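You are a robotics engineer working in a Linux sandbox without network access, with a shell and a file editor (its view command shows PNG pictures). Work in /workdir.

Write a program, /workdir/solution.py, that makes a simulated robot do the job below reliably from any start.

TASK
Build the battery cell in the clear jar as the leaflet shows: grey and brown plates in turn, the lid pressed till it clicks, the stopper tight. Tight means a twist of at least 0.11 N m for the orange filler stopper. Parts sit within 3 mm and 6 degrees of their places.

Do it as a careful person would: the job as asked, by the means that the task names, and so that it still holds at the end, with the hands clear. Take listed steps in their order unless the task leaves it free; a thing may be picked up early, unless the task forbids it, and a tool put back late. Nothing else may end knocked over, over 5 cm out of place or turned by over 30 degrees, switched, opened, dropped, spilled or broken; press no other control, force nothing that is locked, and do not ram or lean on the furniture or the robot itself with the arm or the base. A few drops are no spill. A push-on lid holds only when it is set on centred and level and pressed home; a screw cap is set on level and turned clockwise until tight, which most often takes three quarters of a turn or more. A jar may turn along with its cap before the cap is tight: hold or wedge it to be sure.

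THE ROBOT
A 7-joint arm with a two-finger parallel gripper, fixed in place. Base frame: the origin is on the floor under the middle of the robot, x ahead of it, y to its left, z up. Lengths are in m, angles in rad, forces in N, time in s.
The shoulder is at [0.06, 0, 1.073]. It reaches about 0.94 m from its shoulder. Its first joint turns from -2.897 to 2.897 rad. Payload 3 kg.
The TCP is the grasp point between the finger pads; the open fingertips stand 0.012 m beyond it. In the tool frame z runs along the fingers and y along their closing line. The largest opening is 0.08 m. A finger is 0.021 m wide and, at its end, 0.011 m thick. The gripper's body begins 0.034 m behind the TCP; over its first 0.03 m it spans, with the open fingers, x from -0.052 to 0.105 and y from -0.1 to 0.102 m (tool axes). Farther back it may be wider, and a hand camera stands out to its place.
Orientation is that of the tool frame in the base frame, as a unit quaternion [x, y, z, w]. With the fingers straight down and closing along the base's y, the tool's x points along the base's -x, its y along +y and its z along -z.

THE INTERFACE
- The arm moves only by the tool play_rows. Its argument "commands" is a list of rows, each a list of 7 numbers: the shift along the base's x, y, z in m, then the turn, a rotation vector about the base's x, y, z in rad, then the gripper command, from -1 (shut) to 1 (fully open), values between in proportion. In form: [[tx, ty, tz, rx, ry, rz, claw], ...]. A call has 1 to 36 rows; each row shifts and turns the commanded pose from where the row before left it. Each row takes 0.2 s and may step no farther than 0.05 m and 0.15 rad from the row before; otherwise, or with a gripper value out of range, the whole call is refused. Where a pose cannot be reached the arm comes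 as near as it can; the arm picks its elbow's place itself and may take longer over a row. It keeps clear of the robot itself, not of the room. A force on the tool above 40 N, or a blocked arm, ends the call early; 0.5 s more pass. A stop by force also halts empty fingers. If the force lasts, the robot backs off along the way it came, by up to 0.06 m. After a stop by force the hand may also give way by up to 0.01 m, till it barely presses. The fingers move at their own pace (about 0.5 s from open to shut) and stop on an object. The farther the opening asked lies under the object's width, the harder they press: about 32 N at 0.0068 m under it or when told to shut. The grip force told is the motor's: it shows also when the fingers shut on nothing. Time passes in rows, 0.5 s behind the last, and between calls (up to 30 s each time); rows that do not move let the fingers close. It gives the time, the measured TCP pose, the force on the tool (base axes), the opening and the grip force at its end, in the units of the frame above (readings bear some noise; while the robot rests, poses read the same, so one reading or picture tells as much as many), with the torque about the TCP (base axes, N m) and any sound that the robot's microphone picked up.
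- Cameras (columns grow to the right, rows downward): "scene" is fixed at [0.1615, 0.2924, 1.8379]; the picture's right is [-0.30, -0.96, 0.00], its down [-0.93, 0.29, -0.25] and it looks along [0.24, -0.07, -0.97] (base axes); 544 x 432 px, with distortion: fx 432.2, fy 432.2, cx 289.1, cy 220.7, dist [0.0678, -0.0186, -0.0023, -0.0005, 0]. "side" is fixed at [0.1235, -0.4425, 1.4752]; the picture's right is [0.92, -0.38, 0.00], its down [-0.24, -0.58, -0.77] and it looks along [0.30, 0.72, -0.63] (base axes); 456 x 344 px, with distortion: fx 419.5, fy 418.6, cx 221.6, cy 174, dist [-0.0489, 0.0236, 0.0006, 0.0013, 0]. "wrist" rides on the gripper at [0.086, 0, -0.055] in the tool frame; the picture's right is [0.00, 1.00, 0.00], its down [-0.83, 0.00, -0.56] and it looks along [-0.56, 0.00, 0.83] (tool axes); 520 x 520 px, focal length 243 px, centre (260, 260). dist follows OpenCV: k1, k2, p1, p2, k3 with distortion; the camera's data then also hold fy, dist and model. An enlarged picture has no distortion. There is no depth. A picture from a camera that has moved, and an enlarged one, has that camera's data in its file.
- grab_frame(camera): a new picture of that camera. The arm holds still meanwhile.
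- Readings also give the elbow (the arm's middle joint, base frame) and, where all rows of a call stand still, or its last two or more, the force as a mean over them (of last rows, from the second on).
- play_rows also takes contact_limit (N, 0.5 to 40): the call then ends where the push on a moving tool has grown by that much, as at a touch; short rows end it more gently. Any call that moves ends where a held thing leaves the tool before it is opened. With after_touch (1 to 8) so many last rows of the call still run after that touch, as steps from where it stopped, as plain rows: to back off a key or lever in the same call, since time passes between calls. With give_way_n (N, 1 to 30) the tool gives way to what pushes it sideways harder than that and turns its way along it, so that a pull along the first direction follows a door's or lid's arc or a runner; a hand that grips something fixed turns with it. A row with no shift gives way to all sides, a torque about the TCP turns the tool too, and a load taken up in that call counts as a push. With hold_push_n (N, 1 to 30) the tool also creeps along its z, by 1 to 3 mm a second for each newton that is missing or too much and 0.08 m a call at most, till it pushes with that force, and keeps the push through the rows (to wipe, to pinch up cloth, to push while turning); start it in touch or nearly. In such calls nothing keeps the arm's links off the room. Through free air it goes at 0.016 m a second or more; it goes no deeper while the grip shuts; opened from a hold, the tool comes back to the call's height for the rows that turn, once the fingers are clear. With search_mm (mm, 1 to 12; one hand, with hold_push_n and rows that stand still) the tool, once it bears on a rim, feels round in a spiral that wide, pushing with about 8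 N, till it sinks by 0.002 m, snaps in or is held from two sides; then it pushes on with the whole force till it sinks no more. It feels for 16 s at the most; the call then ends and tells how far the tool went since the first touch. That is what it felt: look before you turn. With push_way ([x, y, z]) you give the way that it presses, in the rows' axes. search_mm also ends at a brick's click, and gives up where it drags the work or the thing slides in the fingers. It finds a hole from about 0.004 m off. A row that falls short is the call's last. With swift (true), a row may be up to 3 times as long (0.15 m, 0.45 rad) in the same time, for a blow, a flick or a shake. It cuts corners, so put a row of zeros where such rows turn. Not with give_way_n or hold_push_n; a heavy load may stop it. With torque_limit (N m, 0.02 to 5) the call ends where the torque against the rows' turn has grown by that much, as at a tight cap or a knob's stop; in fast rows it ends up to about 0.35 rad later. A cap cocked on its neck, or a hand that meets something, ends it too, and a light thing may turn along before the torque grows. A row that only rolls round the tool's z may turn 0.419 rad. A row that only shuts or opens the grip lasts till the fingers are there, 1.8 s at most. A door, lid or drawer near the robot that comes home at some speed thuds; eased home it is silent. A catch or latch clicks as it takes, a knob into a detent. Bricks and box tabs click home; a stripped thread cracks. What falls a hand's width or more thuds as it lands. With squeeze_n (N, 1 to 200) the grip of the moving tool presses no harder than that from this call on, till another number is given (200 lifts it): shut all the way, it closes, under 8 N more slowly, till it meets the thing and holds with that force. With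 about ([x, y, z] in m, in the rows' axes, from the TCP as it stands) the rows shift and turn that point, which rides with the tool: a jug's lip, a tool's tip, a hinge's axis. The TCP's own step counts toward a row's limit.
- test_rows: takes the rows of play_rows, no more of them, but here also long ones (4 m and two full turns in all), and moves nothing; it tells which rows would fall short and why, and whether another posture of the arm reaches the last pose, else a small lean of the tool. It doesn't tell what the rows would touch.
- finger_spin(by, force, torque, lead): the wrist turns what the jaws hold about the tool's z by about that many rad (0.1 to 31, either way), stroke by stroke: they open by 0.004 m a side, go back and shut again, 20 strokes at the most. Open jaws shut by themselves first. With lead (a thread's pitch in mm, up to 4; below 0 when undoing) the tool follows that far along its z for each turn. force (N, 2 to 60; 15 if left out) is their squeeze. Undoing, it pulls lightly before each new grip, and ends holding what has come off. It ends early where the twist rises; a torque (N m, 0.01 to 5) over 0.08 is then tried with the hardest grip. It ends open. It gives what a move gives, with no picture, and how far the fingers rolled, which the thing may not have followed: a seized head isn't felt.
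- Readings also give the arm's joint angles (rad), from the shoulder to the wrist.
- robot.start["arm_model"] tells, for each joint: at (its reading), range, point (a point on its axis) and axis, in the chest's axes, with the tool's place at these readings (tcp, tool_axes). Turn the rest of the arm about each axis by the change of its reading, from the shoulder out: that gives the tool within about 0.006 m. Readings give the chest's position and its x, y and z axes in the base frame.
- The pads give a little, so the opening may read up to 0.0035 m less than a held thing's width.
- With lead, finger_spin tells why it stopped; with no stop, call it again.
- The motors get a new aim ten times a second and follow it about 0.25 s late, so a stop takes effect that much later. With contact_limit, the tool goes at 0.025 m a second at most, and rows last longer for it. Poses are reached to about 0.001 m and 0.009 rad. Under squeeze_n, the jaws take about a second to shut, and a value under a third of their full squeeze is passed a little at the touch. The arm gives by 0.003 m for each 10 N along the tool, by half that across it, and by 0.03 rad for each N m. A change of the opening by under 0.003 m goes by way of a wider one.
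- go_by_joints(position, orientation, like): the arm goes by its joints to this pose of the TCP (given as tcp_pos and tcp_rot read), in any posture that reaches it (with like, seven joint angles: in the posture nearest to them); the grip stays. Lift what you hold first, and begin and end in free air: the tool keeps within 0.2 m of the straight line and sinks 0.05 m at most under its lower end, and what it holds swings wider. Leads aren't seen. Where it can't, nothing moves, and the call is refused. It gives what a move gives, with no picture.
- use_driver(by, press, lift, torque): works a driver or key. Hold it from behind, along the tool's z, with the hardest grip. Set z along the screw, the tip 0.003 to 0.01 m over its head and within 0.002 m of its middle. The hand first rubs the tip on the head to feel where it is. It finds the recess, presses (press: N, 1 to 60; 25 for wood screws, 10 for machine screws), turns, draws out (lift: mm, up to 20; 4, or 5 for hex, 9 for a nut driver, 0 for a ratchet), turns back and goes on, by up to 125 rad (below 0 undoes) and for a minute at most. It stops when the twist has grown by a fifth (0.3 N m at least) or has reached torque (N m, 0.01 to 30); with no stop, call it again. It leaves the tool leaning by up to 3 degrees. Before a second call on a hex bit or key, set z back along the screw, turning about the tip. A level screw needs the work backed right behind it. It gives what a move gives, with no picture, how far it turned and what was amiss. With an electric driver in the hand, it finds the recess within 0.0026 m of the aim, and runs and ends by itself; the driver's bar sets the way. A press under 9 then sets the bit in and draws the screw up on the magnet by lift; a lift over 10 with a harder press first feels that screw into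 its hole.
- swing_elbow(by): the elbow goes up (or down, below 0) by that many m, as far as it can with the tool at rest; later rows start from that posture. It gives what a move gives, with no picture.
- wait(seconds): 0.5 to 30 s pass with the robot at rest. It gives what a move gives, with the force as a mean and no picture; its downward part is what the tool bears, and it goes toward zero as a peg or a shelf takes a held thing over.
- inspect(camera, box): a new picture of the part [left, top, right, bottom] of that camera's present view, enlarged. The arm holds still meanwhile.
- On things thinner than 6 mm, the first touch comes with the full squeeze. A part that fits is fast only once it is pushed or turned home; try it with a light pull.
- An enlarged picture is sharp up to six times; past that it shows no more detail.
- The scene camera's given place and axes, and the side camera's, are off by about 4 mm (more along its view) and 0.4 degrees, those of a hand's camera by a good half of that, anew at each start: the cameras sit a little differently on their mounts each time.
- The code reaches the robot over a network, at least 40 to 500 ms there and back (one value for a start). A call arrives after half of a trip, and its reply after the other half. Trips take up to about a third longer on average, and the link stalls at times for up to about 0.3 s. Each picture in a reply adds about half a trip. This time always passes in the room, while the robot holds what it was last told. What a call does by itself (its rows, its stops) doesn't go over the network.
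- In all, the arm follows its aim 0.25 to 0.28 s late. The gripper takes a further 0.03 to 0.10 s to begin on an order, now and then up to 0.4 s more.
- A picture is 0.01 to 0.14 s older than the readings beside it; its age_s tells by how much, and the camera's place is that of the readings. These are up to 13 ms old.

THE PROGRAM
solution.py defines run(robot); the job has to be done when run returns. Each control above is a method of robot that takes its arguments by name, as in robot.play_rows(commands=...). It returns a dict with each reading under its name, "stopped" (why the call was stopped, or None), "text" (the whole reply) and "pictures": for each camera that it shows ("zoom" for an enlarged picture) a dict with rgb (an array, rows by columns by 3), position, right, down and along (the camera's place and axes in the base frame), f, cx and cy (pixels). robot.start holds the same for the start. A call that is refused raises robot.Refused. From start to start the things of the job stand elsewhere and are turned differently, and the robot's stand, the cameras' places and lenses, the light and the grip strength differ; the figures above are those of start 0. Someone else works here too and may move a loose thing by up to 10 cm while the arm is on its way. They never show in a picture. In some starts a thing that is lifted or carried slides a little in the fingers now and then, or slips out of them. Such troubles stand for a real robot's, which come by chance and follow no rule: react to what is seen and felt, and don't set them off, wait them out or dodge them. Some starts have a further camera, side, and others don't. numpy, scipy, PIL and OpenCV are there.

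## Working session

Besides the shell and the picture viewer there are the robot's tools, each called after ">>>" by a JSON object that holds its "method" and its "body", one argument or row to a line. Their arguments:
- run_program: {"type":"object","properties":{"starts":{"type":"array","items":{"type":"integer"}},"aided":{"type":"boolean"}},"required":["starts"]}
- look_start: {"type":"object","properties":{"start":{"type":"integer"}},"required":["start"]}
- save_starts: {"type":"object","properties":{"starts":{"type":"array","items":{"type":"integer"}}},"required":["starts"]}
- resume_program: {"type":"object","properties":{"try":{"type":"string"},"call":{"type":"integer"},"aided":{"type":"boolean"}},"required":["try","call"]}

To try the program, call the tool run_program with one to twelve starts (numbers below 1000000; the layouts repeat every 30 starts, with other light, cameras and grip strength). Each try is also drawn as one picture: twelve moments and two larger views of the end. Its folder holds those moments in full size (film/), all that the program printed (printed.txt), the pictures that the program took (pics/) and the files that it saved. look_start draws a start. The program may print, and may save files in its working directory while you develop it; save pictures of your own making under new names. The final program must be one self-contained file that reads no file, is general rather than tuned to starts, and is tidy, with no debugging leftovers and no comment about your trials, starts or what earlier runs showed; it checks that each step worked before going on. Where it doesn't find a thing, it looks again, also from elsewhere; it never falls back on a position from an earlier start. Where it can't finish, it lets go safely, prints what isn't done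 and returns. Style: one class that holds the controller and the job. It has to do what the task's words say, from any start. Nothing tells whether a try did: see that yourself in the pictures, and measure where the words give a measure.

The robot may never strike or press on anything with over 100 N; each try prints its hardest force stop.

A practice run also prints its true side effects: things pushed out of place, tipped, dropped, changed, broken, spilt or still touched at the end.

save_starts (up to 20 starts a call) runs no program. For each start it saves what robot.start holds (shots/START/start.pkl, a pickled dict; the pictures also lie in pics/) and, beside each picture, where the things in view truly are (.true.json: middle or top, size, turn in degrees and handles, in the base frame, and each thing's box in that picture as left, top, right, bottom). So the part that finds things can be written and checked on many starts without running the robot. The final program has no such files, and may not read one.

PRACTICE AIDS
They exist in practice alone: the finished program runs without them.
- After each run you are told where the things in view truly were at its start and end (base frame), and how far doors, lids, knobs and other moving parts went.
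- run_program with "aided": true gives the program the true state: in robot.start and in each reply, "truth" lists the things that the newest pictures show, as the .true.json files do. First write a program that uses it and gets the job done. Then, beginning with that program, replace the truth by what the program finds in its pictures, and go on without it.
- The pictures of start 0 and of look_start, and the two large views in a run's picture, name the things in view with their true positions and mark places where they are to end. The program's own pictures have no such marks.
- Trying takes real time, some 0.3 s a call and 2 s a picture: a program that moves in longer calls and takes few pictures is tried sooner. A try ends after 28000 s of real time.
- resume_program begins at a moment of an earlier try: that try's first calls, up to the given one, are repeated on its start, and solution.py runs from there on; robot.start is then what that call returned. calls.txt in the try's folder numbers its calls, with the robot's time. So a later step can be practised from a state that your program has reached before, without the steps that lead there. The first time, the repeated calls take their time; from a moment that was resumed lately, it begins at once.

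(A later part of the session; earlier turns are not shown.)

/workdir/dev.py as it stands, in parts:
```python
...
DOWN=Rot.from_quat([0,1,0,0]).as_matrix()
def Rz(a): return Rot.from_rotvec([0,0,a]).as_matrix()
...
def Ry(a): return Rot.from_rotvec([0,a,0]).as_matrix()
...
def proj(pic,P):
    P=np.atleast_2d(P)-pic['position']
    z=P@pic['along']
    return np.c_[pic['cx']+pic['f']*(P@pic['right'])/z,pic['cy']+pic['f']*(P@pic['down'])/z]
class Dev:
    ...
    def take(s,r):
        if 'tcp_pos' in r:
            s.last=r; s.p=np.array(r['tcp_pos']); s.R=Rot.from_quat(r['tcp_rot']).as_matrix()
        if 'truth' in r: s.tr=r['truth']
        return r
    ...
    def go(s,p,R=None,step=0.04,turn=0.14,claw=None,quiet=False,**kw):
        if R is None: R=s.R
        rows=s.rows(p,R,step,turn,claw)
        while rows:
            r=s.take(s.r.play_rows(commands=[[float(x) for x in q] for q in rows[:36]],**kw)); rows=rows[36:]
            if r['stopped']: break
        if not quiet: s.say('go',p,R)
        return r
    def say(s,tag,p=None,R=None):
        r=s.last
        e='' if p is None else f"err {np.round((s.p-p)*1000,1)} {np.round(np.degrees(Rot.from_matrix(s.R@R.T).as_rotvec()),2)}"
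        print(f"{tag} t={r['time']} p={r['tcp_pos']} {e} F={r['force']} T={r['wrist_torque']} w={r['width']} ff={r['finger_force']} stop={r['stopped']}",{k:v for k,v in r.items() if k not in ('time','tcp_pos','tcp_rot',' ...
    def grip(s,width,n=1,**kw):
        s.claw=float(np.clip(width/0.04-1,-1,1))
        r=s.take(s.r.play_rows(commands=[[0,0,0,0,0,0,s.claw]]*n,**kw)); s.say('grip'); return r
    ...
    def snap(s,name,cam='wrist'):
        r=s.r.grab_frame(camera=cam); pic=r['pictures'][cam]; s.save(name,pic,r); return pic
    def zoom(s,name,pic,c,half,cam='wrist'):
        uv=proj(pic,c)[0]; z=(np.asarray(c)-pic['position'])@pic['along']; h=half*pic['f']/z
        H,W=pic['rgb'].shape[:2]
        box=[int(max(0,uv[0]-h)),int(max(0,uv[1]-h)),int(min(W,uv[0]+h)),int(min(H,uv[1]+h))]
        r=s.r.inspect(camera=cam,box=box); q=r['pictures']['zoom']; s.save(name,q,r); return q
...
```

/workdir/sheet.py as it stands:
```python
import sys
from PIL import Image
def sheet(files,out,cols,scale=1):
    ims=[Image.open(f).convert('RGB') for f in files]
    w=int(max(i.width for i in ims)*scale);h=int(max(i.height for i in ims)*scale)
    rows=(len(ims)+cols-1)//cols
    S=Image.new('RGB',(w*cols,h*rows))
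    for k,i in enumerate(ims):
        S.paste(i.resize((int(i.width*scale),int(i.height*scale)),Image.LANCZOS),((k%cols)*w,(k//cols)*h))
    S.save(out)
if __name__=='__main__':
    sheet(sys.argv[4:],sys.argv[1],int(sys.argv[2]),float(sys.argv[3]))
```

View /tmp/a.png

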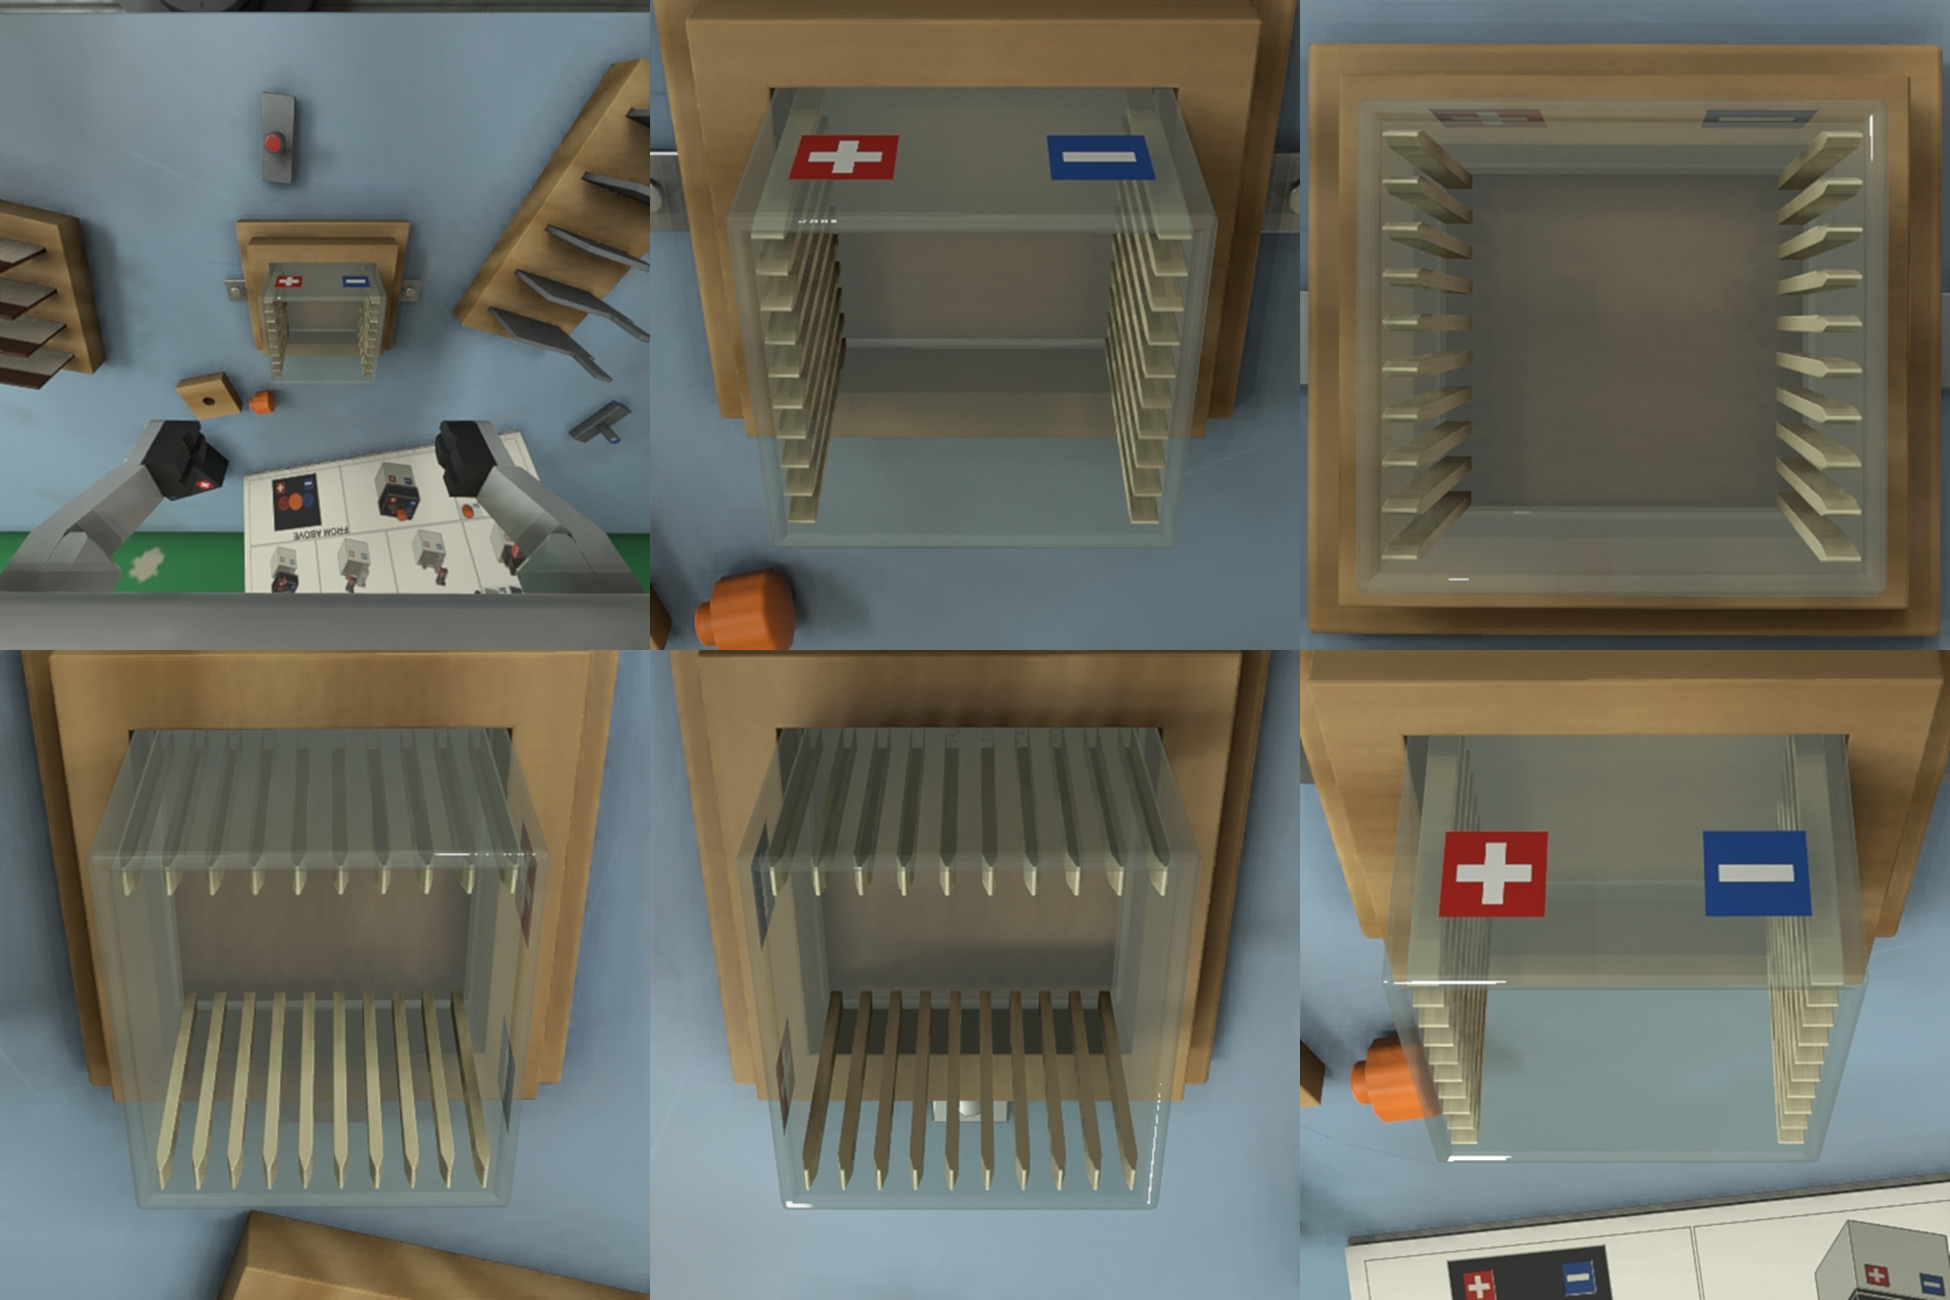

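View /tmp/b.png

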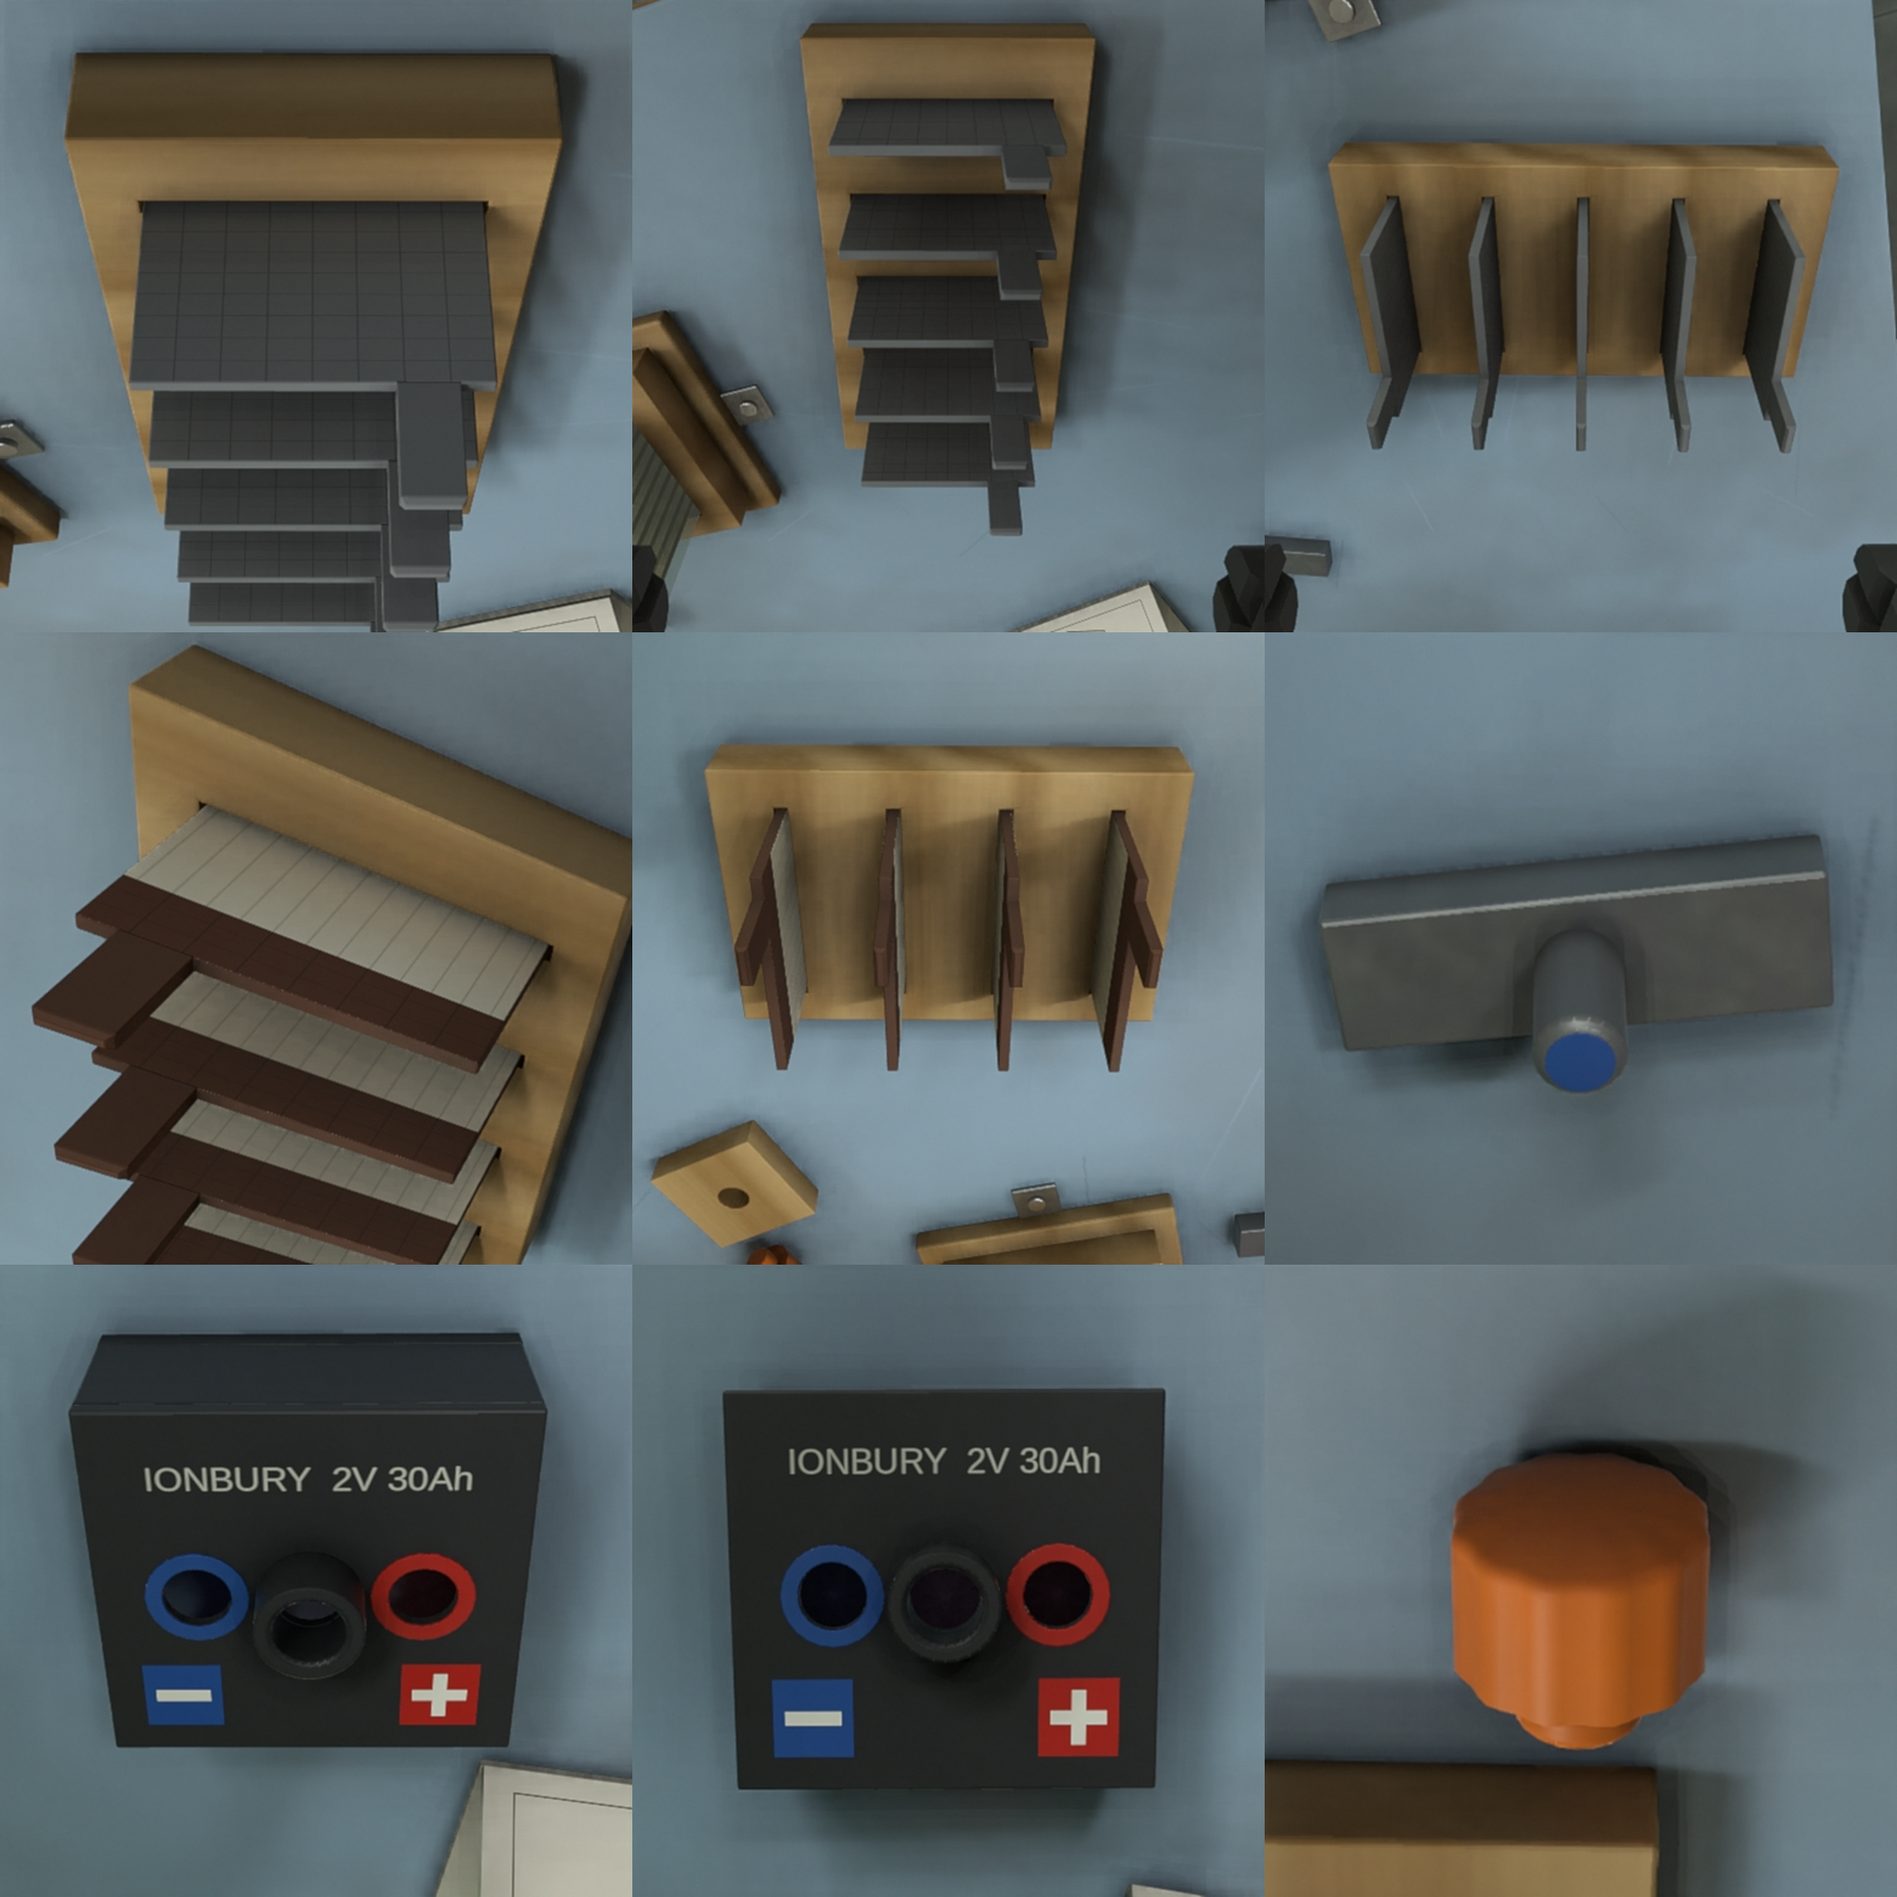

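```bash
cd /workdir; cat > meas.py <<'E'
from dev import *
from scipy.optimize import least_squares
np.set_printoptions(precision=2,suppress=True,linewidth=160)
D='/workdir/runs/003_start0/'
def L(n): return pickle.load(open(D+n+'.pkl','rb'))
for n in ['jar0','jar1','jar2','jar3','jar4','grey0','lid0','long1']:
    p=L(n); Rc=np.c_[p['right'],p['down'],p['along']]
    print(n,p['R'].T@(p['position']-p['p'])*1000,np.degrees(Rot.from_matrix(p['R'].T@Rc).as_euler('zyx')),p['f'],p['cx'],p['cy'],p['rgb'].shape)
# picks on the 1.25x sheet
off={'jar0':(650,0),'jar1':(1300,0),'jar2':(0,650),'jar3':(650,650),'jar4':(1300,650)}
obs={ # name: {view:(u,v)}
'collar_in_FR':{'jar0':(768,88),'jar4':(1403,735),'jar2':(513,729)},
'collar_in_FL':{'jar0':(1180,88),'jar4':(1850,735),'jar3':(776,728)},
'collar_FR':{'jar0':(688,19),'jar1':(1340,74),'jar4':(1310,680),'jar2':(592,652)},
'collar_FL':{'jar0':(1260,19),'jar1':(1909,77),'jar4':(1943,680),'jar3':(700,656)},
'collar_BR':{'jar1':(1339,605),'jar2':(529,1101),'jar0':(747,436)},
'collar_BL':{'jar1':(1907,608),'jar2':(113,1101),'jar3':(1183,1100)},
'base_FR':{'jar1':(1310,44)},
'rib_FR_in':{'jar1':(1418,131),'jar0':(783,236),'jar2':(514,893),'jar3':(807,1171)},
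'rib_FL_in':{'jar1':(1828,133),'jar0':(1160,236),'jar2':(484,1170),'jar3':(775,894)},
'rib_BR_in':{'jar1':(1416,558),'jar0':(815,521),'jar2':(127,893),'jar3':(1132,1171),'jar4':(1477,1142)},
'rib_BL_in':{'jar1':(1826,561),'jar0':(1130,521),'jar2':(163,1169),'jar3':(1163,894),'jar4':(1778,1142)},
'rib_BL_out':{'jar1':(1860,561),'jar0':(1158,521),'jar2':(164,1187),'jar4':(1804,1142)},
'red_tr':{'jar0':(789,179),'jar4':(1439,916)},'red_tl':{'jar0':(893,179),'jar4':(1544,916)},
'red_br':{'jar0':(801,136),'jar4':(1446,831)},'red_bl':{'jar0':(899,136),'jar4':(1548,831)},
'blue_tl':{'jar0':(1155,179),'jar4':(1812,916)},'blue_br':{'jar0':(1047,136),'jar4':(1703,831)},
'rim_FR':{'jar0':(727,213),'jar1':(1358,99),'jar2':(549,853),'jar4':(1383,982)},
'rim_BL':{'jar0':(1170,547),'jar1':(1886,596),'jar2':(137,1207),'jar3':(1200,855),'jar4':(1818,1161)},
}
pics={n:L(n) for n in off}
def fix(p,h):
    Rc=np.c_[p['right'],p['down'],p['along']]; q=dict(p); q['position']=p['position']+Rc@h[:3]; R2=Rc@Rot.from_rotvec(h[3:]).as_matrix()
    q['right'],q['down'],q['along']=R2.T; return q
keys=[k for k in obs if len(obs[k])>1]
def res(x):
    h=x[:6]; r=[]
    for i,k in enumerate(keys):
        for n,(u,v) in obs[k].items():
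            r+=list(proj(fix(pics[n],h),x[6+3*i:9+3*i])[0]-(np.array([u,v])-off[n])/1.25)
    return np.r_[r,h[:3]/0.003,h[3:]/0.004]
s=least_squares(res,np.r_[np.zeros(6),np.tile([.46,.25,.8],len(keys))],x_scale=1e-3)
H=s.x[:6]
print(H[:3]*1000,np.degrees(H[3:]),np.std(s.fun))
for i,k in enumerate(keys):
    P=s.x[6+3*i:9+3*i]; print(k,(Rz(np.pi/2)@(P-[.46,.25,.74]))*1000)
def bp(n,u,v,org,yaw,axis,val,o=(0,0),sc=1.25):
    p=fix(L(n),H); u=(u-o[0])/sc; v=(v-o[1])/sc
    d=p['along']+p['right']*(u-p['cx'])/p['f']+p['down']*(v-p['cy'])/p['f']
    R=Rz(np.radians(yaw)); c=R.T@(p['position']-org); d=R.T@d
    t=(val/1000-c[axis])/d[axis]; return (c+t*d)*1000
print('base',bp('jar1',1310,44,[.46,.25,.74],-90,2,12,off['jar1']),bp('jar1',1940,47,[.46,.25,.74],-90,2,12,off['jar1']))
k=1.25*1932/1950
o=[0.325,0.494,0.74]
for uv in [(146,205),(494,205),(134,389),(505,389),(404,390),(470,390),(408,511),(475,511)]: print('grey',bp('grey0',*uv,o,-107,1,-2,(0,0),k))
for uv in [(141,205),(498,205),(68,141),(572,141)]: print('board',bp('grey0',*uv,o,-107,2,26,(0,0),k))
o=[0.4,-0.024,0.74]
for uv in [(210,818),(557,963),(128,891),(514,1039),(78,932),(486,1080),(122,949),(197,977),(33,1025),(111,1056)]: print('brown',bp('brown0',*uv,o,-104,1,-2,(0,644),k))
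o=[0.658,0.623,0.74]
for uv in [(1346,941),(1859,889),(1866,1022),(1370,1069)]: print('long',bp('long1',*uv,o,-113,2,12,(1288,644),k))
for uv in [(1574,1082),(1645,1082),(1562,1078),(1657,1078)]: print('post',bp('long1',*uv,o,-113,2,36,(1288,644),k))
o=[0.742,0.04,0.74]
for z in (41,):
  for uv in [(737,1416),(1186,1414),(1176,1819),(751,1822),(796,1625),(813,1625),(883,1625),(899,1625),(1026,1624),(1130,1624),(787,1711),(869,1789),(1058,1710),(1139,1787)]: print('lid',bp('lid1',*uv,o,116,2,z,(644,1288),k))
  for uv in [(71,1439),(557,1438),(518,1778),(119,1779),(148,1626),(485,1626)]: print('lid0',bp('lid0',*uv,o,116,2,z,(0,1288),k))
for uv in [(258,1663),(373,1663),(315,1617),(315,1709),(275,1663),(355,1663)]: print('neck',bp('lid0',*uv,o,116,2,55,(0,1288),k))
E
python3 meas.py
```

```text
jar0 [ 86.    0.4 -54. ] [ 89.95 -34.22  -0.01] 923.8 265.7 258.1 (520, 520, 3)
jar1 [ 85.35   0.76 -53.55] [ 90.17 -34.3    0.19] 944.4 261.9 263.9 (520, 520, 3)
jar2 [ 85.85   0.18 -54.24] [ 90.36 -34.19   0.08] 917.1 261.9 267.5 (520, 520, 3)
jar3 [ 85.59  -0.33 -53.99] [ 89.59 -34.15  -0.18] 923.8 258.1 263.8 (520, 520, 3)
jar4 [ 85.95   0.42 -54.23] [ 89.96 -34.17  -0.01] 1110.1 264.6 260.0 (520, 520, 3)
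grey0 [ 86.02   0.   -54.25] [ 89.85 -34.23  -0.1 ] 1110.1 264.6 262.3 (520, 520, 3)
lid0 [ 85.54   0.18 -54.35] [ 89.91 -34.17  -0.07] 923.8 261.9 254.3 (520, 520, 3)
long1 [ 85.6    0.14 -54.04] [ 89.93 -34.28  -0.05] 1602.0 223.8 322.5 (520, 520, 3)
[-17.07 -36.64 -10.85] [-7.09  3.65  0.36] 24.917867183584487
collar_in_FR [ 46.41 -43.2   33.79]
collar_in_FL [-47.35 -44.47  34.84]
collar_FR [ 63.12 -59.06  31.53]
collar_FL [-63.3  -59.82  32.14]
collar_BR [ 44.89  -4.45 133.83]
collar_BL [-25.51  38.94 106.52]
rib_FR_in [ 40.36 -41.01  84.23]
rib_FL_in [-35.99 -42.16  84.08]
rib_BR_in [40.18 36.88 90.08]
rib_BL_in [-37.15  35.83  90.32]
rib_BL_out [-40.65  34.6   94.84]
red_tr [ 37.   -53.78  82.32]
red_tl [ 17.61 -53.83  82.49]
red_br [ 36.22 -50.75  62.59]
red_bl [ 16.56 -50.82  62.69]
blue_tl [-32.36 -53.93  82.86]
blue_br [-13.56 -50.93  62.87]
rim_FR [ 49.36 -46.29  87.76]
rim_BL [-47.88  41.74  92.77]
base [ 73.67 -68.26  12.  ] [-76.78 -68.67  12.  ]
grey [37.85 -2.   32.15]
grey [-43.86  -2.    32.65]
grey [39.75 -2.   77.96]
grey [-42.28  -2.    79.23]
grey [-19.66  -2.    79.11]
grey [-34.4   -2.    79.34]
grey [-18.85  -2.   106.76]
grey [-33.27  -2.   107.06]
board [39.85  9.15 26.  ]
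board [-47.5   10.13  26.  ]
board [ 53.95 -20.27  26.  ]
board [-59.35 -19.78  26.  ]
brown [36.65 -2.   20.83]
brown [-40.26  -2.    25.65]
brown [40.3  -2.   50.11]
brown [-37.32  -2.    54.41]
brown [42.63 -2.   64.93]
brown [-35.    -2.    68.76]
brown [35.   -2.   65.56]
brown [21.67 -2.   66.42]
brown [38.99 -2.   89.82]
brown [26.08 -2.   91.55]
long [ 9.59 36.31 12.  ]
long [  9.58 -38.35  12.  ]
long [-16.16 -39.6   12.  ]
long [-15.64  36.77  12.  ]
post [-0.48  5.12 36.  ]
post [-1.81 -4.72 36.  ]
post [ 0.5   6.71 36.  ]
post [-1.28 -6.44 36.  ]
lid [-50.91  48.7   41.  ]
lid [46.6  49.31 41.  ]
lid [ 50.41 -48.74  41.  ]
lid [-52.29 -47.2   41.  ]
lid [-39.97   1.75  41.  ]
lid [-36.15   1.72  41.  ]
lid [-20.32   1.55  41.  ]
lid [-16.68   1.52  41.  ]
lid [12.42  1.46 41.  ]
lid [36.57  1.21 41.  ]
lid [-42.76 -19.06  41.  ]
lid [-24.15 -39.19  41.  ]
lid [ 20.48 -19.79  41.  ]
lid [ 40.82 -40.    41.  ]
lid0 [-51.81  51.86  41.  ]
lid0 [45.03 52.19 41.  ]
lid0 [ 52.32 -52.53  41.  ]
lid0 [-51.01 -50.29  41.  ]
lid0 [-40.13   2.18  41.  ]
lid0 [36.81  1.26 41.  ]
neck [-15.42   3.72  55.  ]
neck [ 9.64  3.34 55.  ]
neck [-3.41 16.93 55.  ]
neck [ -2.64 -10.88  55.  ]
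neck [-11.74   3.66  55.  ]
neck [ 5.7  3.4 55. ]
```

```bash
cd /workdir; sed -i "/^'collar_BR'/d;/^'collar_BL'/d" meas.py; sed -i "s/'jar2':(514,893),'jar3':(807,1171)/'jar2':(514,893),'jar3':(807,1171)/" meas.py; python3 meas.py | tail -n +9
```

```text
[ 2.16 -1.75  3.97] [ 0.4  -0.28 -0.14] 0.8084112024580852
collar_in_FR [ 44.65 -42.09  33.58]
collar_in_FL [-44.84 -42.42  33.81]
collar_FR [ 60.67 -57.23  32.75]
collar_FL [-60.49 -57.18  32.83]
rib_FR_in [ 34.15 -35.85  87.89]
rib_FL_in [-34.43 -35.78  87.65]
rib_BR_in [34.24 35.13 87.5 ]
rib_BL_in [-34.32  35.1   87.35]
rib_BL_out [-40.15  35.2   87.13]
red_tr [ 34.12 -42.02  77.01]
red_tl [ 14.7  -42.11  77.08]
red_br [ 34.47 -41.65  57.17]
red_bl [ 14.78 -41.73  57.24]
blue_tl [-34.4  -42.32  77.22]
blue_br [-14.97 -41.87  57.36]
rim_FR [ 43.45 -41.09  90.13]
rim_BL [-43.62  40.66  89.59]
base [ 73.23 -68.69  12.  ] [-72.27 -68.51  12.  ]
grey [39.69 -2.   25.09]
grey [-39.25  -2.    24.91]
grey [38.84 -2.   72.6 ]
grey [-38.65  -2.    72.43]
grey [-17.54  -2.    72.71]
grey [-31.33  -2.    72.68]
grey [-17.6   -2.   100.04]
grey [-30.9   -2.   100.01]
board [40.61 -3.24 26.  ]
board [-39.93  -3.49  26.  ]
board [ 53.44 -25.98  26.  ]
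board [-53.15 -26.29  26.  ]
brown [38.24 -2.   23.97]
brown [-40.66  -2.    25.19]
brown [37.17 -2.   56.59]
brown [-41.27  -2.    56.54]
brown [37.12 -2.   72.8 ]
brown [-40.73  -2.    71.93]
brown [29.29 -2.   72.99]
brown [15.72 -2.   73.05]
brown [29.48 -2.   98.99]
brown [16.35 -2.   99.9 ]
long [11.62 34.95 12.  ]
long [ 11.45 -35.5   12.  ]
long [-10.2  -35.53  12.  ]
long [-9.91 35.54 12.  ]
post [ 1.05  4.38 36.  ]
post [-0.03 -4.75 36.  ]
post [ 1.86  5.85 36.  ]
post [ 0.42 -6.35 36.  ]
lid [-47.41  44.43  41.  ]
lid [45.75 45.07 41.  ]
lid [ 46.41 -42.45  41.  ]
lid [-46.98 -43.54  41.  ]
lid [-36.11   0.45  41.  ]
lid [-32.47   0.46  41.  ]
lid [-17.5    0.51  41.  ]
lid [-14.08   0.52  41.  ]
lid [13.05  0.83 41.  ]
lid [35.24  0.91 41.  ]
lid [-38.47 -18.44  41.  ]
lid [-20.92 -35.89  41.  ]
lid [ 20.16 -17.99  41.  ]
lid [ 38.1 -35.2  41. ]
lid0 [-47.21  44.25  41.  ]
lid0 [45.93 44.77 41.  ]
lid0 [ 46.45 -41.89  41.  ]
lid0 [-46.73 -42.92  41.  ]
lid0 [-36.16   0.66  41.  ]
lid0 [35.51  1.06 41.  ]
neck [-11.87   1.37  55.  ]
neck [11.38  1.51 55.  ]
neck [-0.27 12.68 55.  ]
neck [ -0.41 -10.44  55.  ]
neck [-8.43  1.39 55.  ]
neck [ 7.74  1.49 55.  ]
```

```bash
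cd /workdir; cat > solution.py <<'E'
import sys; sys.path.insert(0,'/workdir')
from dev import *
np.set_printoptions(precision=2,suppress=True,linewidth=160)
def run(robot):
    d=Dev(robot)
    def cam(tag):
        r=robot.grab_frame(camera='wrist'); p=r['pictures']['wrist']; Rc=np.c_[p['right'],p['down'],p['along']]
        print('   cam',tag,p['position']*1000,d.R.T@(p['position']-d.p)*1000,np.degrees(Rot.from_matrix(d.R.T@Rc).as_euler('zyx')),[k for k in r])
    def w():
        d.take(robot.wait(seconds=0.5)); r=d.last; print('   wait',r['time'],r['tcp_pos'],r['tcp_rot'],r['force'],r['joint angles'])
    for P,R in [([0.45,0.1,0.95],Rz(0.5)@DOWN),([0.4,0.3,0.95],Rz(-0.3)@Ry(0.2)@DOWN)]:
        P=np.array(P)
        d.go(P,R); cam('a'); w(); cam('b'); w()
        for i in range(3):
            d.go(P,R); w(); cam('c')
        for dx in (0.0003,0.0003,0.0003,0.001,0.001,-0.002,0,0):
            d.take(robot.play_rows(commands=[[dx,0,0,0,0,0,1]])); print(dx,d.last['tcp_pos'],d.last['tcp_rot'])
        for dx in (0.003,0.003,0.003,0.01,0.01,-0.02,0,0):
            d.take(robot.play_rows(commands=[[0,0,0,0,0,dx,1]])); print(dx,d.last['tcp_pos'],d.last['tcp_rot'])
    sd=robot.start['pictures']['side']
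    # hand shape, seen square-on from the side camera
    for k,yaw in enumerate((0,90,180)):
        a=np.array(sd['along']); P=np.array(sd['position'])+0.62*a-0.07*np.array(sd['down'])*-1
        R0=np.c_[a,np.cross(sd['down'],a),sd['down']]
        u,_,v=np.linalg.svd(R0); R0=u@v
        R=R0@Rz(np.radians(yaw+180))
        try: d.take(robot.go_by_joints(position=list(P),orientation=list(Rot.from_matrix(R).as_quat())))
        except robot.Refused as e: print(e); continue
        d.say('pose',P,R)
        d.zoom(f'hand{k}',sd,d.p-0.06*d.R[:,2],0.10,'side')
        d.zoom(f'tips{k}',sd,d.p-0.01*d.R[:,2],0.045,'side')
    d.go([0.4,0.0,1.0],DOWN)
    for wd in (0.08,0.03,0.014,0.0):
        d.grip(wd); pic=d.snap(f'f{int(wd*1000)}_w'); d.zoom(f'f{int(wd*1000)}',pic,d.p,0.03+wd/2.5)
E
```

```text
(no output)
```

>>> {"method": "run_program", "body": {
  "starts": [0]
}}

```text
start 0: the program ran to its end; ended at 105 s after 82 calls; force stops 0; side effects: none; picture: runs/004_start0/film.png
truly, at the start (base frame, m): grey negative plate middle [0.325, 0.494, 0.794], turned -107.0 degrees; grey negative plate middle [0.364, 0.482, 0.794], turned -107.0 degrees; grey negative plate middle [0.402, 0.47, 0.794], turned -107.0 degrees; grey negative plate middle [0.44, 0.458, 0.794], turned -107.0 degrees; grey negative plate middle [0.478, 0.446, 0.794], turned -107.0 degrees; long post strap middle [0.658, 0.623, 0.758], turned -113.0 degrees; brown positive plate middle [0.4, -0.024, 0.794], turned -104.0 degrees; brown positive plate middle [0.438, -0.034, 0.794], turned -104.0 degrees; brown positive plate middle [0.477, -0.044, 0.794], turned -104.0 degrees; brown positive plate middle [0.516, -0.054, 0.794], turned -104.0 degrees; short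 post strap middle [0.331, 0.217, 0.758], turned -96.0 degrees; black cell lid middle [0.742, 0.04, 0.767], turned 116.0 degrees; orange filler stopper middle [0.611, 0.173, 0.754], turned 15.0 degrees; grey plate board middle [0.402, 0.47, 0.753], turned -107.0 degrees; clear cell jar middle [0.46, 0.25, 0.792], turned -90.0 degrees
truly, at the end (base frame, m): grey negative plate middle [0.325, 0.494, 0.794], turned -107.0 degrees; grey negative plate middle [0.364, 0.482, 0.794], turned -107.0 degrees; grey negative plate middle [0.402, 0.47, 0.794], turned -107.0 degrees; grey negative plate middle [0.44, 0.458, 0.794], turned -107.0 degrees; grey negative plate middle [0.478, 0.446, 0.794], turned -107.0 degrees; long post strap middle [0.658, 0.623, 0.758], turned -113.0 degrees; brown positive plate middle [0.4, -0.024, 0.794], turned -104.0 degrees; brown positive plate middle [0.438, -0.034, 0.794], turned -104.0 degrees; brown positive plate middle [0.477, -0.044, 0.794], turned -104.0 degrees; brown positive plate middle [0.516, -0.054, 0.794], turned -104.0 degrees; short post strap middle [0.331, 0.217, 0.758], turned -96.0 degrees; black cell lid middle [0.742, 0.04, 0.767], turned 116.0 degrees; orange filler stopper middle [0.611, 0.173, 0.754], turned 15.0 degrees; brown plate board middle [0.458, -0.039, 0.753], turned -104.0 degrees; clear cell jar middle [0.46, 0.25, 0.792], turned -90.0 degrees; vent rest middle [0.607, 0.108, 0.748], turned -76.0 degrees
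 [0.151, 0.984, 0.016, -0.097]
0.0003 [0.4014, 0.2997, 0.9504] [0.151, 0.984, 0.016, -0.097]
0.001 [0.4021, 0.2992, 0.9505] [0.151, 0.984, 0.016, -0.098]
0.001 [0.4032, 0.2999, 0.9502] [0.151, 0.984, 0.016, -0.098]
-0.002 [0.4015, 0.2997, 0.9502] [0.151, 0.984, 0.016, -0.097]
0 [0.4016, 0.2997, 0.9502] [0.151, 0.984, 0.016, -0.097]
0 [0.4016, 0.2997, 0.9502] [0.151, 0.984, 0.016, -0.097]
0.003 [0.4016, 0.2997, 0.9502] [0.146, 0.984, 0.015, -0.097]
0.003 [0.4016, 0.2997, 0.9502] [0.146, 0.984, 0.015, -0.097]
0.003 [0.4016, 0.2997, 0.9502] [0.146, 0.984, 0.015, -0.097]
0.01 [0.4016, 0.2997, 0.9503] [0.14, 0.985, 0.015, -0.097]
0.01 [0.4016, 0.2997, 0.9502] [0.135, 0.986, 0.014, -0.097]
-0.02 [0.4016, 0.2996, 0.9502] [0.144, 0.985, 0.015, -0.098]
0 [0.4016, 0.2997, 0.9502] [0.144, 0.985, 0.015, -0.097]
0 [0.4016, 0.2997, 0.9502] [0.144, 0.985, 0.015, -0.097]
pose t=77.3 p=[0.2911, -0.0402, 1.0287] err [-0.1 -0.3 -0.3] [ 0.3   0.12 -0.22] F=[-0.2, -0.6, -0.1] T=[-0.01, 0.0, 0.0] w=0.0798 ff=0.1 stop=None {}
pose t=81.6 p=[0.2916, -0.0399, 1.0289] err [ 0.4 -0.  -0.1] [ 0.03  0.08 -0.17] F=[-0.1, -0.1, -0.2] T=[-0.03, 0.0, -0.03] w=0.0798 ff=0.1 stop=None {}
pose t=90.0 p=[0.2915, -0.0404, 1.0286] err [ 0.3 -0.5 -0.4] [-0.08 -0.09 -0.03] F=[0.0, 0.2, -0.3] T=[0.03, 0.01, -0.01] w=0.0798 ff=0.0 stop=None {}
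go t=93.6 p=[0.3219, -0.0273, 1.0208] err [-78.1 -27.3  20.8] [-27.36 -18.33 -77.07] F=[-0.8, -0.6, -0.7] T=[0.02, -0.03, 0.03] w=0.0798 ff=0.0 stop=None {'out of reach, approached as far as the arm can': 'row 5 (row 5: joint 2, 7 at its end (1 is at the shoulder); short by 0.006 m and 0.105 rad)', "joints allow a turn about the tool's z of": [6.283, 0.0]}
grip t=94.8 p=[0.3217, -0.0277, 1.0211]  F=[-0.2, 0.4, 0.6] T=[0.02, 0.02, 0.04] w=0.0798 ff=0.0 stop=None {'mean force': [-0.11, 0.09, -0.16], "joints allow a turn about the tool's z of": [6.283, 0.0]}
grip t=98.0 p=[0.3217, -0.0277, 1.0211]  F=[-0.5, -0.7, 0.6] T=[-0.01, -0.04, 0.0] w=0.03 ff=0.0 stop=None {'mean force': [-0.17, -0.28, 0.02], "joints allow a turn about the tool's z of": [6.283, 0.0]}
grip t=100.8 p=[0.3217, -0.0277, 1.0211]  F=[0.2, -0.3, -0.8] T=[-0.04, 0.01, -0.01] w=0.0138 ff=0.2 stop=None {'mean force': [-0.04, 0.15, -0.01], "joints allow a turn about the tool's z of": [6.283, 0.0]}
grip t=103.8 p=[0.3217, -0.0277, 1.0211]  F=[-0.5, -0.3, -0.1] T=[-0.01, -0.01, 0.0] w=0.0001 ff=25.1 stop=None {'mean force': [0.08, 0.3, 0.03], "joints allow a turn about the tool's z of": [6.283, 0.0]}
```

```bash
cd /workdir/runs/004_start0; cut -c1-140 printed.txt | head -34; python3 ../../sheet.py /tmp/a.png 3 1.1 hand0.png hand1.png hand2.png tips0.png tips1.png tips2.png f80.png f30.png f14.png
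```

```text
go t=2.8 p=[0.4499, 0.0999, 0.9503] err [-0.1 -0.1  0.3] [0.19 0.17 0.06] F=[0.4, 0.7, 0.0] T=[0.0, -0.03, -0.04] w=0.0798 ff=0.0 stop=None 
   cam a [ 374.1   59.2 1004.4] [ 86.08   0.95 -54.01] [ 90.14 -34.37   0.36] ['stopped', 'text', 'taken', 'pictures']
   wait 4.9 [0.4494, 0.1001, 0.9503] [-0.247, 0.969, 0.0, 0.001] [-0.4, 0.2, 0.9] [0.967, -0.321, -0.75, 2.679, -0.33, 0.726, -0.005]
   cam b [ 374.    59.4 1004.4] [ 85.58   0.33 -54.27] [ 89.99 -34.2    0.02] ['stopped', 'text', 'taken', 'pictures']
   wait 7.1 [0.4495, 0.1, 0.9503] [-0.247, 0.969, 0.0, 0.001] [-0.4, -1.2, 0.0] [0.967, -0.321, -0.75, 2.679, -0.33, 0.726, -0.005]
go t=8.3 p=[0.4498, 0.1008, 0.9503] err [-0.2  0.8  0.3] [ 0.03 -0.11 -0.05] F=[-0.2, 0.0, 0.4] T=[-0.02, -0.01, 0.0] w=0.0798 ff=0.1 stop=N
   wait 9.9 [0.4498, 0.1007, 0.9503] [-0.247, 0.969, 0.0, 0.001] [0.4, 0.2, 0.2] [0.97, -0.318, -0.75, 2.677, -0.326, 0.726, -0.005]
   cam c [ 374.1   60.3 1004.5] [ 85.7    0.74 -54.37] [ 89.97 -34.18   0.01] ['stopped', 'text', 'taken', 'pictures']
go t=11.8 p=[0.4504, 0.0996, 0.9496] err [ 0.4 -0.4 -0.4] [ 0.03 -0.11 -0.05] F=[-0.1, -0.2, 0.1] T=[-0.02, -0.02, -0.01] w=0.0798 ff=0.0 st
   wait 13.3 [0.4504, 0.0997, 0.9496] [-0.247, 0.969, 0.0, 0.001] [0.9, 0.8, -0.1] [0.969, -0.314, -0.754, 2.677, -0.326, 0.723, -0.009]
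   cam c [ 375.1   59.  1003.4] [ 85.49   0.29 -53.97] [ 89.98 -34.19   0.02] ['stopped', 'text', 'taken', 'pictures']
go t=15.2 p=[0.4498, 0.0997, 0.9497] err [-0.2 -0.3 -0.3] [ 0.14  0.39 -0.05] F=[0.6, 0.0, 0.1] T=[0.0, 0.04, 0.0] w=0.0798 ff=0.1 stop=None
   wait 16.7 [0.4499, 0.0997, 0.9497] [-0.247, 0.969, 0.002, -0.002] [0.6, -0.2, -0.2] [0.972, -0.316, -0.756, 2.674, -0.318, 0.731, -0.016]
   cam c [ 374.7   59.  1004.2] [ 85.66   0.53 -54.25] [ 89.98 -34.11  -0.04] ['stopped', 'text', 'taken', 'pictures']
0.0003 [0.4499, 0.0997, 0.9497] [-0.247, 0.969, 0.002, -0.002]
0.0003 [0.4507, 0.0994, 0.9498] [-0.247, 0.969, 0.002, -0.002]
0.0003 [0.4507, 0.0994, 0.9498] [-0.247, 0.969, 0.002, -0.002]
0.001 [0.4516, 0.099, 0.9498] [-0.247, 0.969, 0.002, -0.002]
0.001 [0.453, 0.0997, 0.9499] [-0.247, 0.969, 0.002, -0.002]
-0.002 [0.4509, 0.0991, 0.95] [-0.247, 0.969, 0.002, -0.002]
0 [0.4508, 0.0992, 0.9499] [-0.247, 0.969, 0.002, -0.002]
0 [0.4508, 0.0992, 0.9499] [-0.247, 0.969, 0.002, -0.002]
0.003 [0.4508, 0.0992, 0.9499] [-0.251, 0.968, 0.002, -0.002]
0.003 [0.4508, 0.0992, 0.9499] [-0.251, 0.968, 0.002, -0.002]
0.003 [0.4508, 0.0992, 0.9499] [-0.251, 0.968, 0.002, -0.002]
0.01 [0.4508, 0.0993, 0.9499] [-0.255, 0.967, 0.002, -0.002]
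0.01 [0.4508, 0.0992, 0.9499] [-0.262, 0.965, 0.002, -0.002]
-0.02 [0.4509, 0.0992, 0.95] [-0.253, 0.967, 0.002, -0.002]
0 [0.4508, 0.0992, 0.9499] [-0.254, 0.967, 0.002, -0.002]
0 [0.4508, 0.0992, 0.9499] [-0.254, 0.967, 0.002, -0.002]
go t=39.5 p=[0.3998, 0.3, 0.9491] err [-0.2  0.  -0.9] [-0.29  0.31  0.01] F=[-1.0, 0.4, 0.4] T=[0.01, -0.02, 0.01] w=0.0798 ff=0.1 stop=Non
   cam a [ 330.1  322.1 1019.3] [ 85.8    0.07 -53.97] [ 89.84 -34.26  -0.02] ['stopped', 'text', 'taken', 'pictures']
   wait 41.9 [0.3998, 0.3, 0.949] [0.149, 0.984, 0.012, -0.101] [0.0, 0.2, 0.1] [1.136, -0.042, -0.461, 2.438, 0.19, 0.869, 0.843]
   cam b [ 330.1  322.1 1019.2] [ 85.8    0.07 -53.97] [ 89.84 -34.26  -0.02] ['stopped', 'text', 'taken', 'pictures']
```

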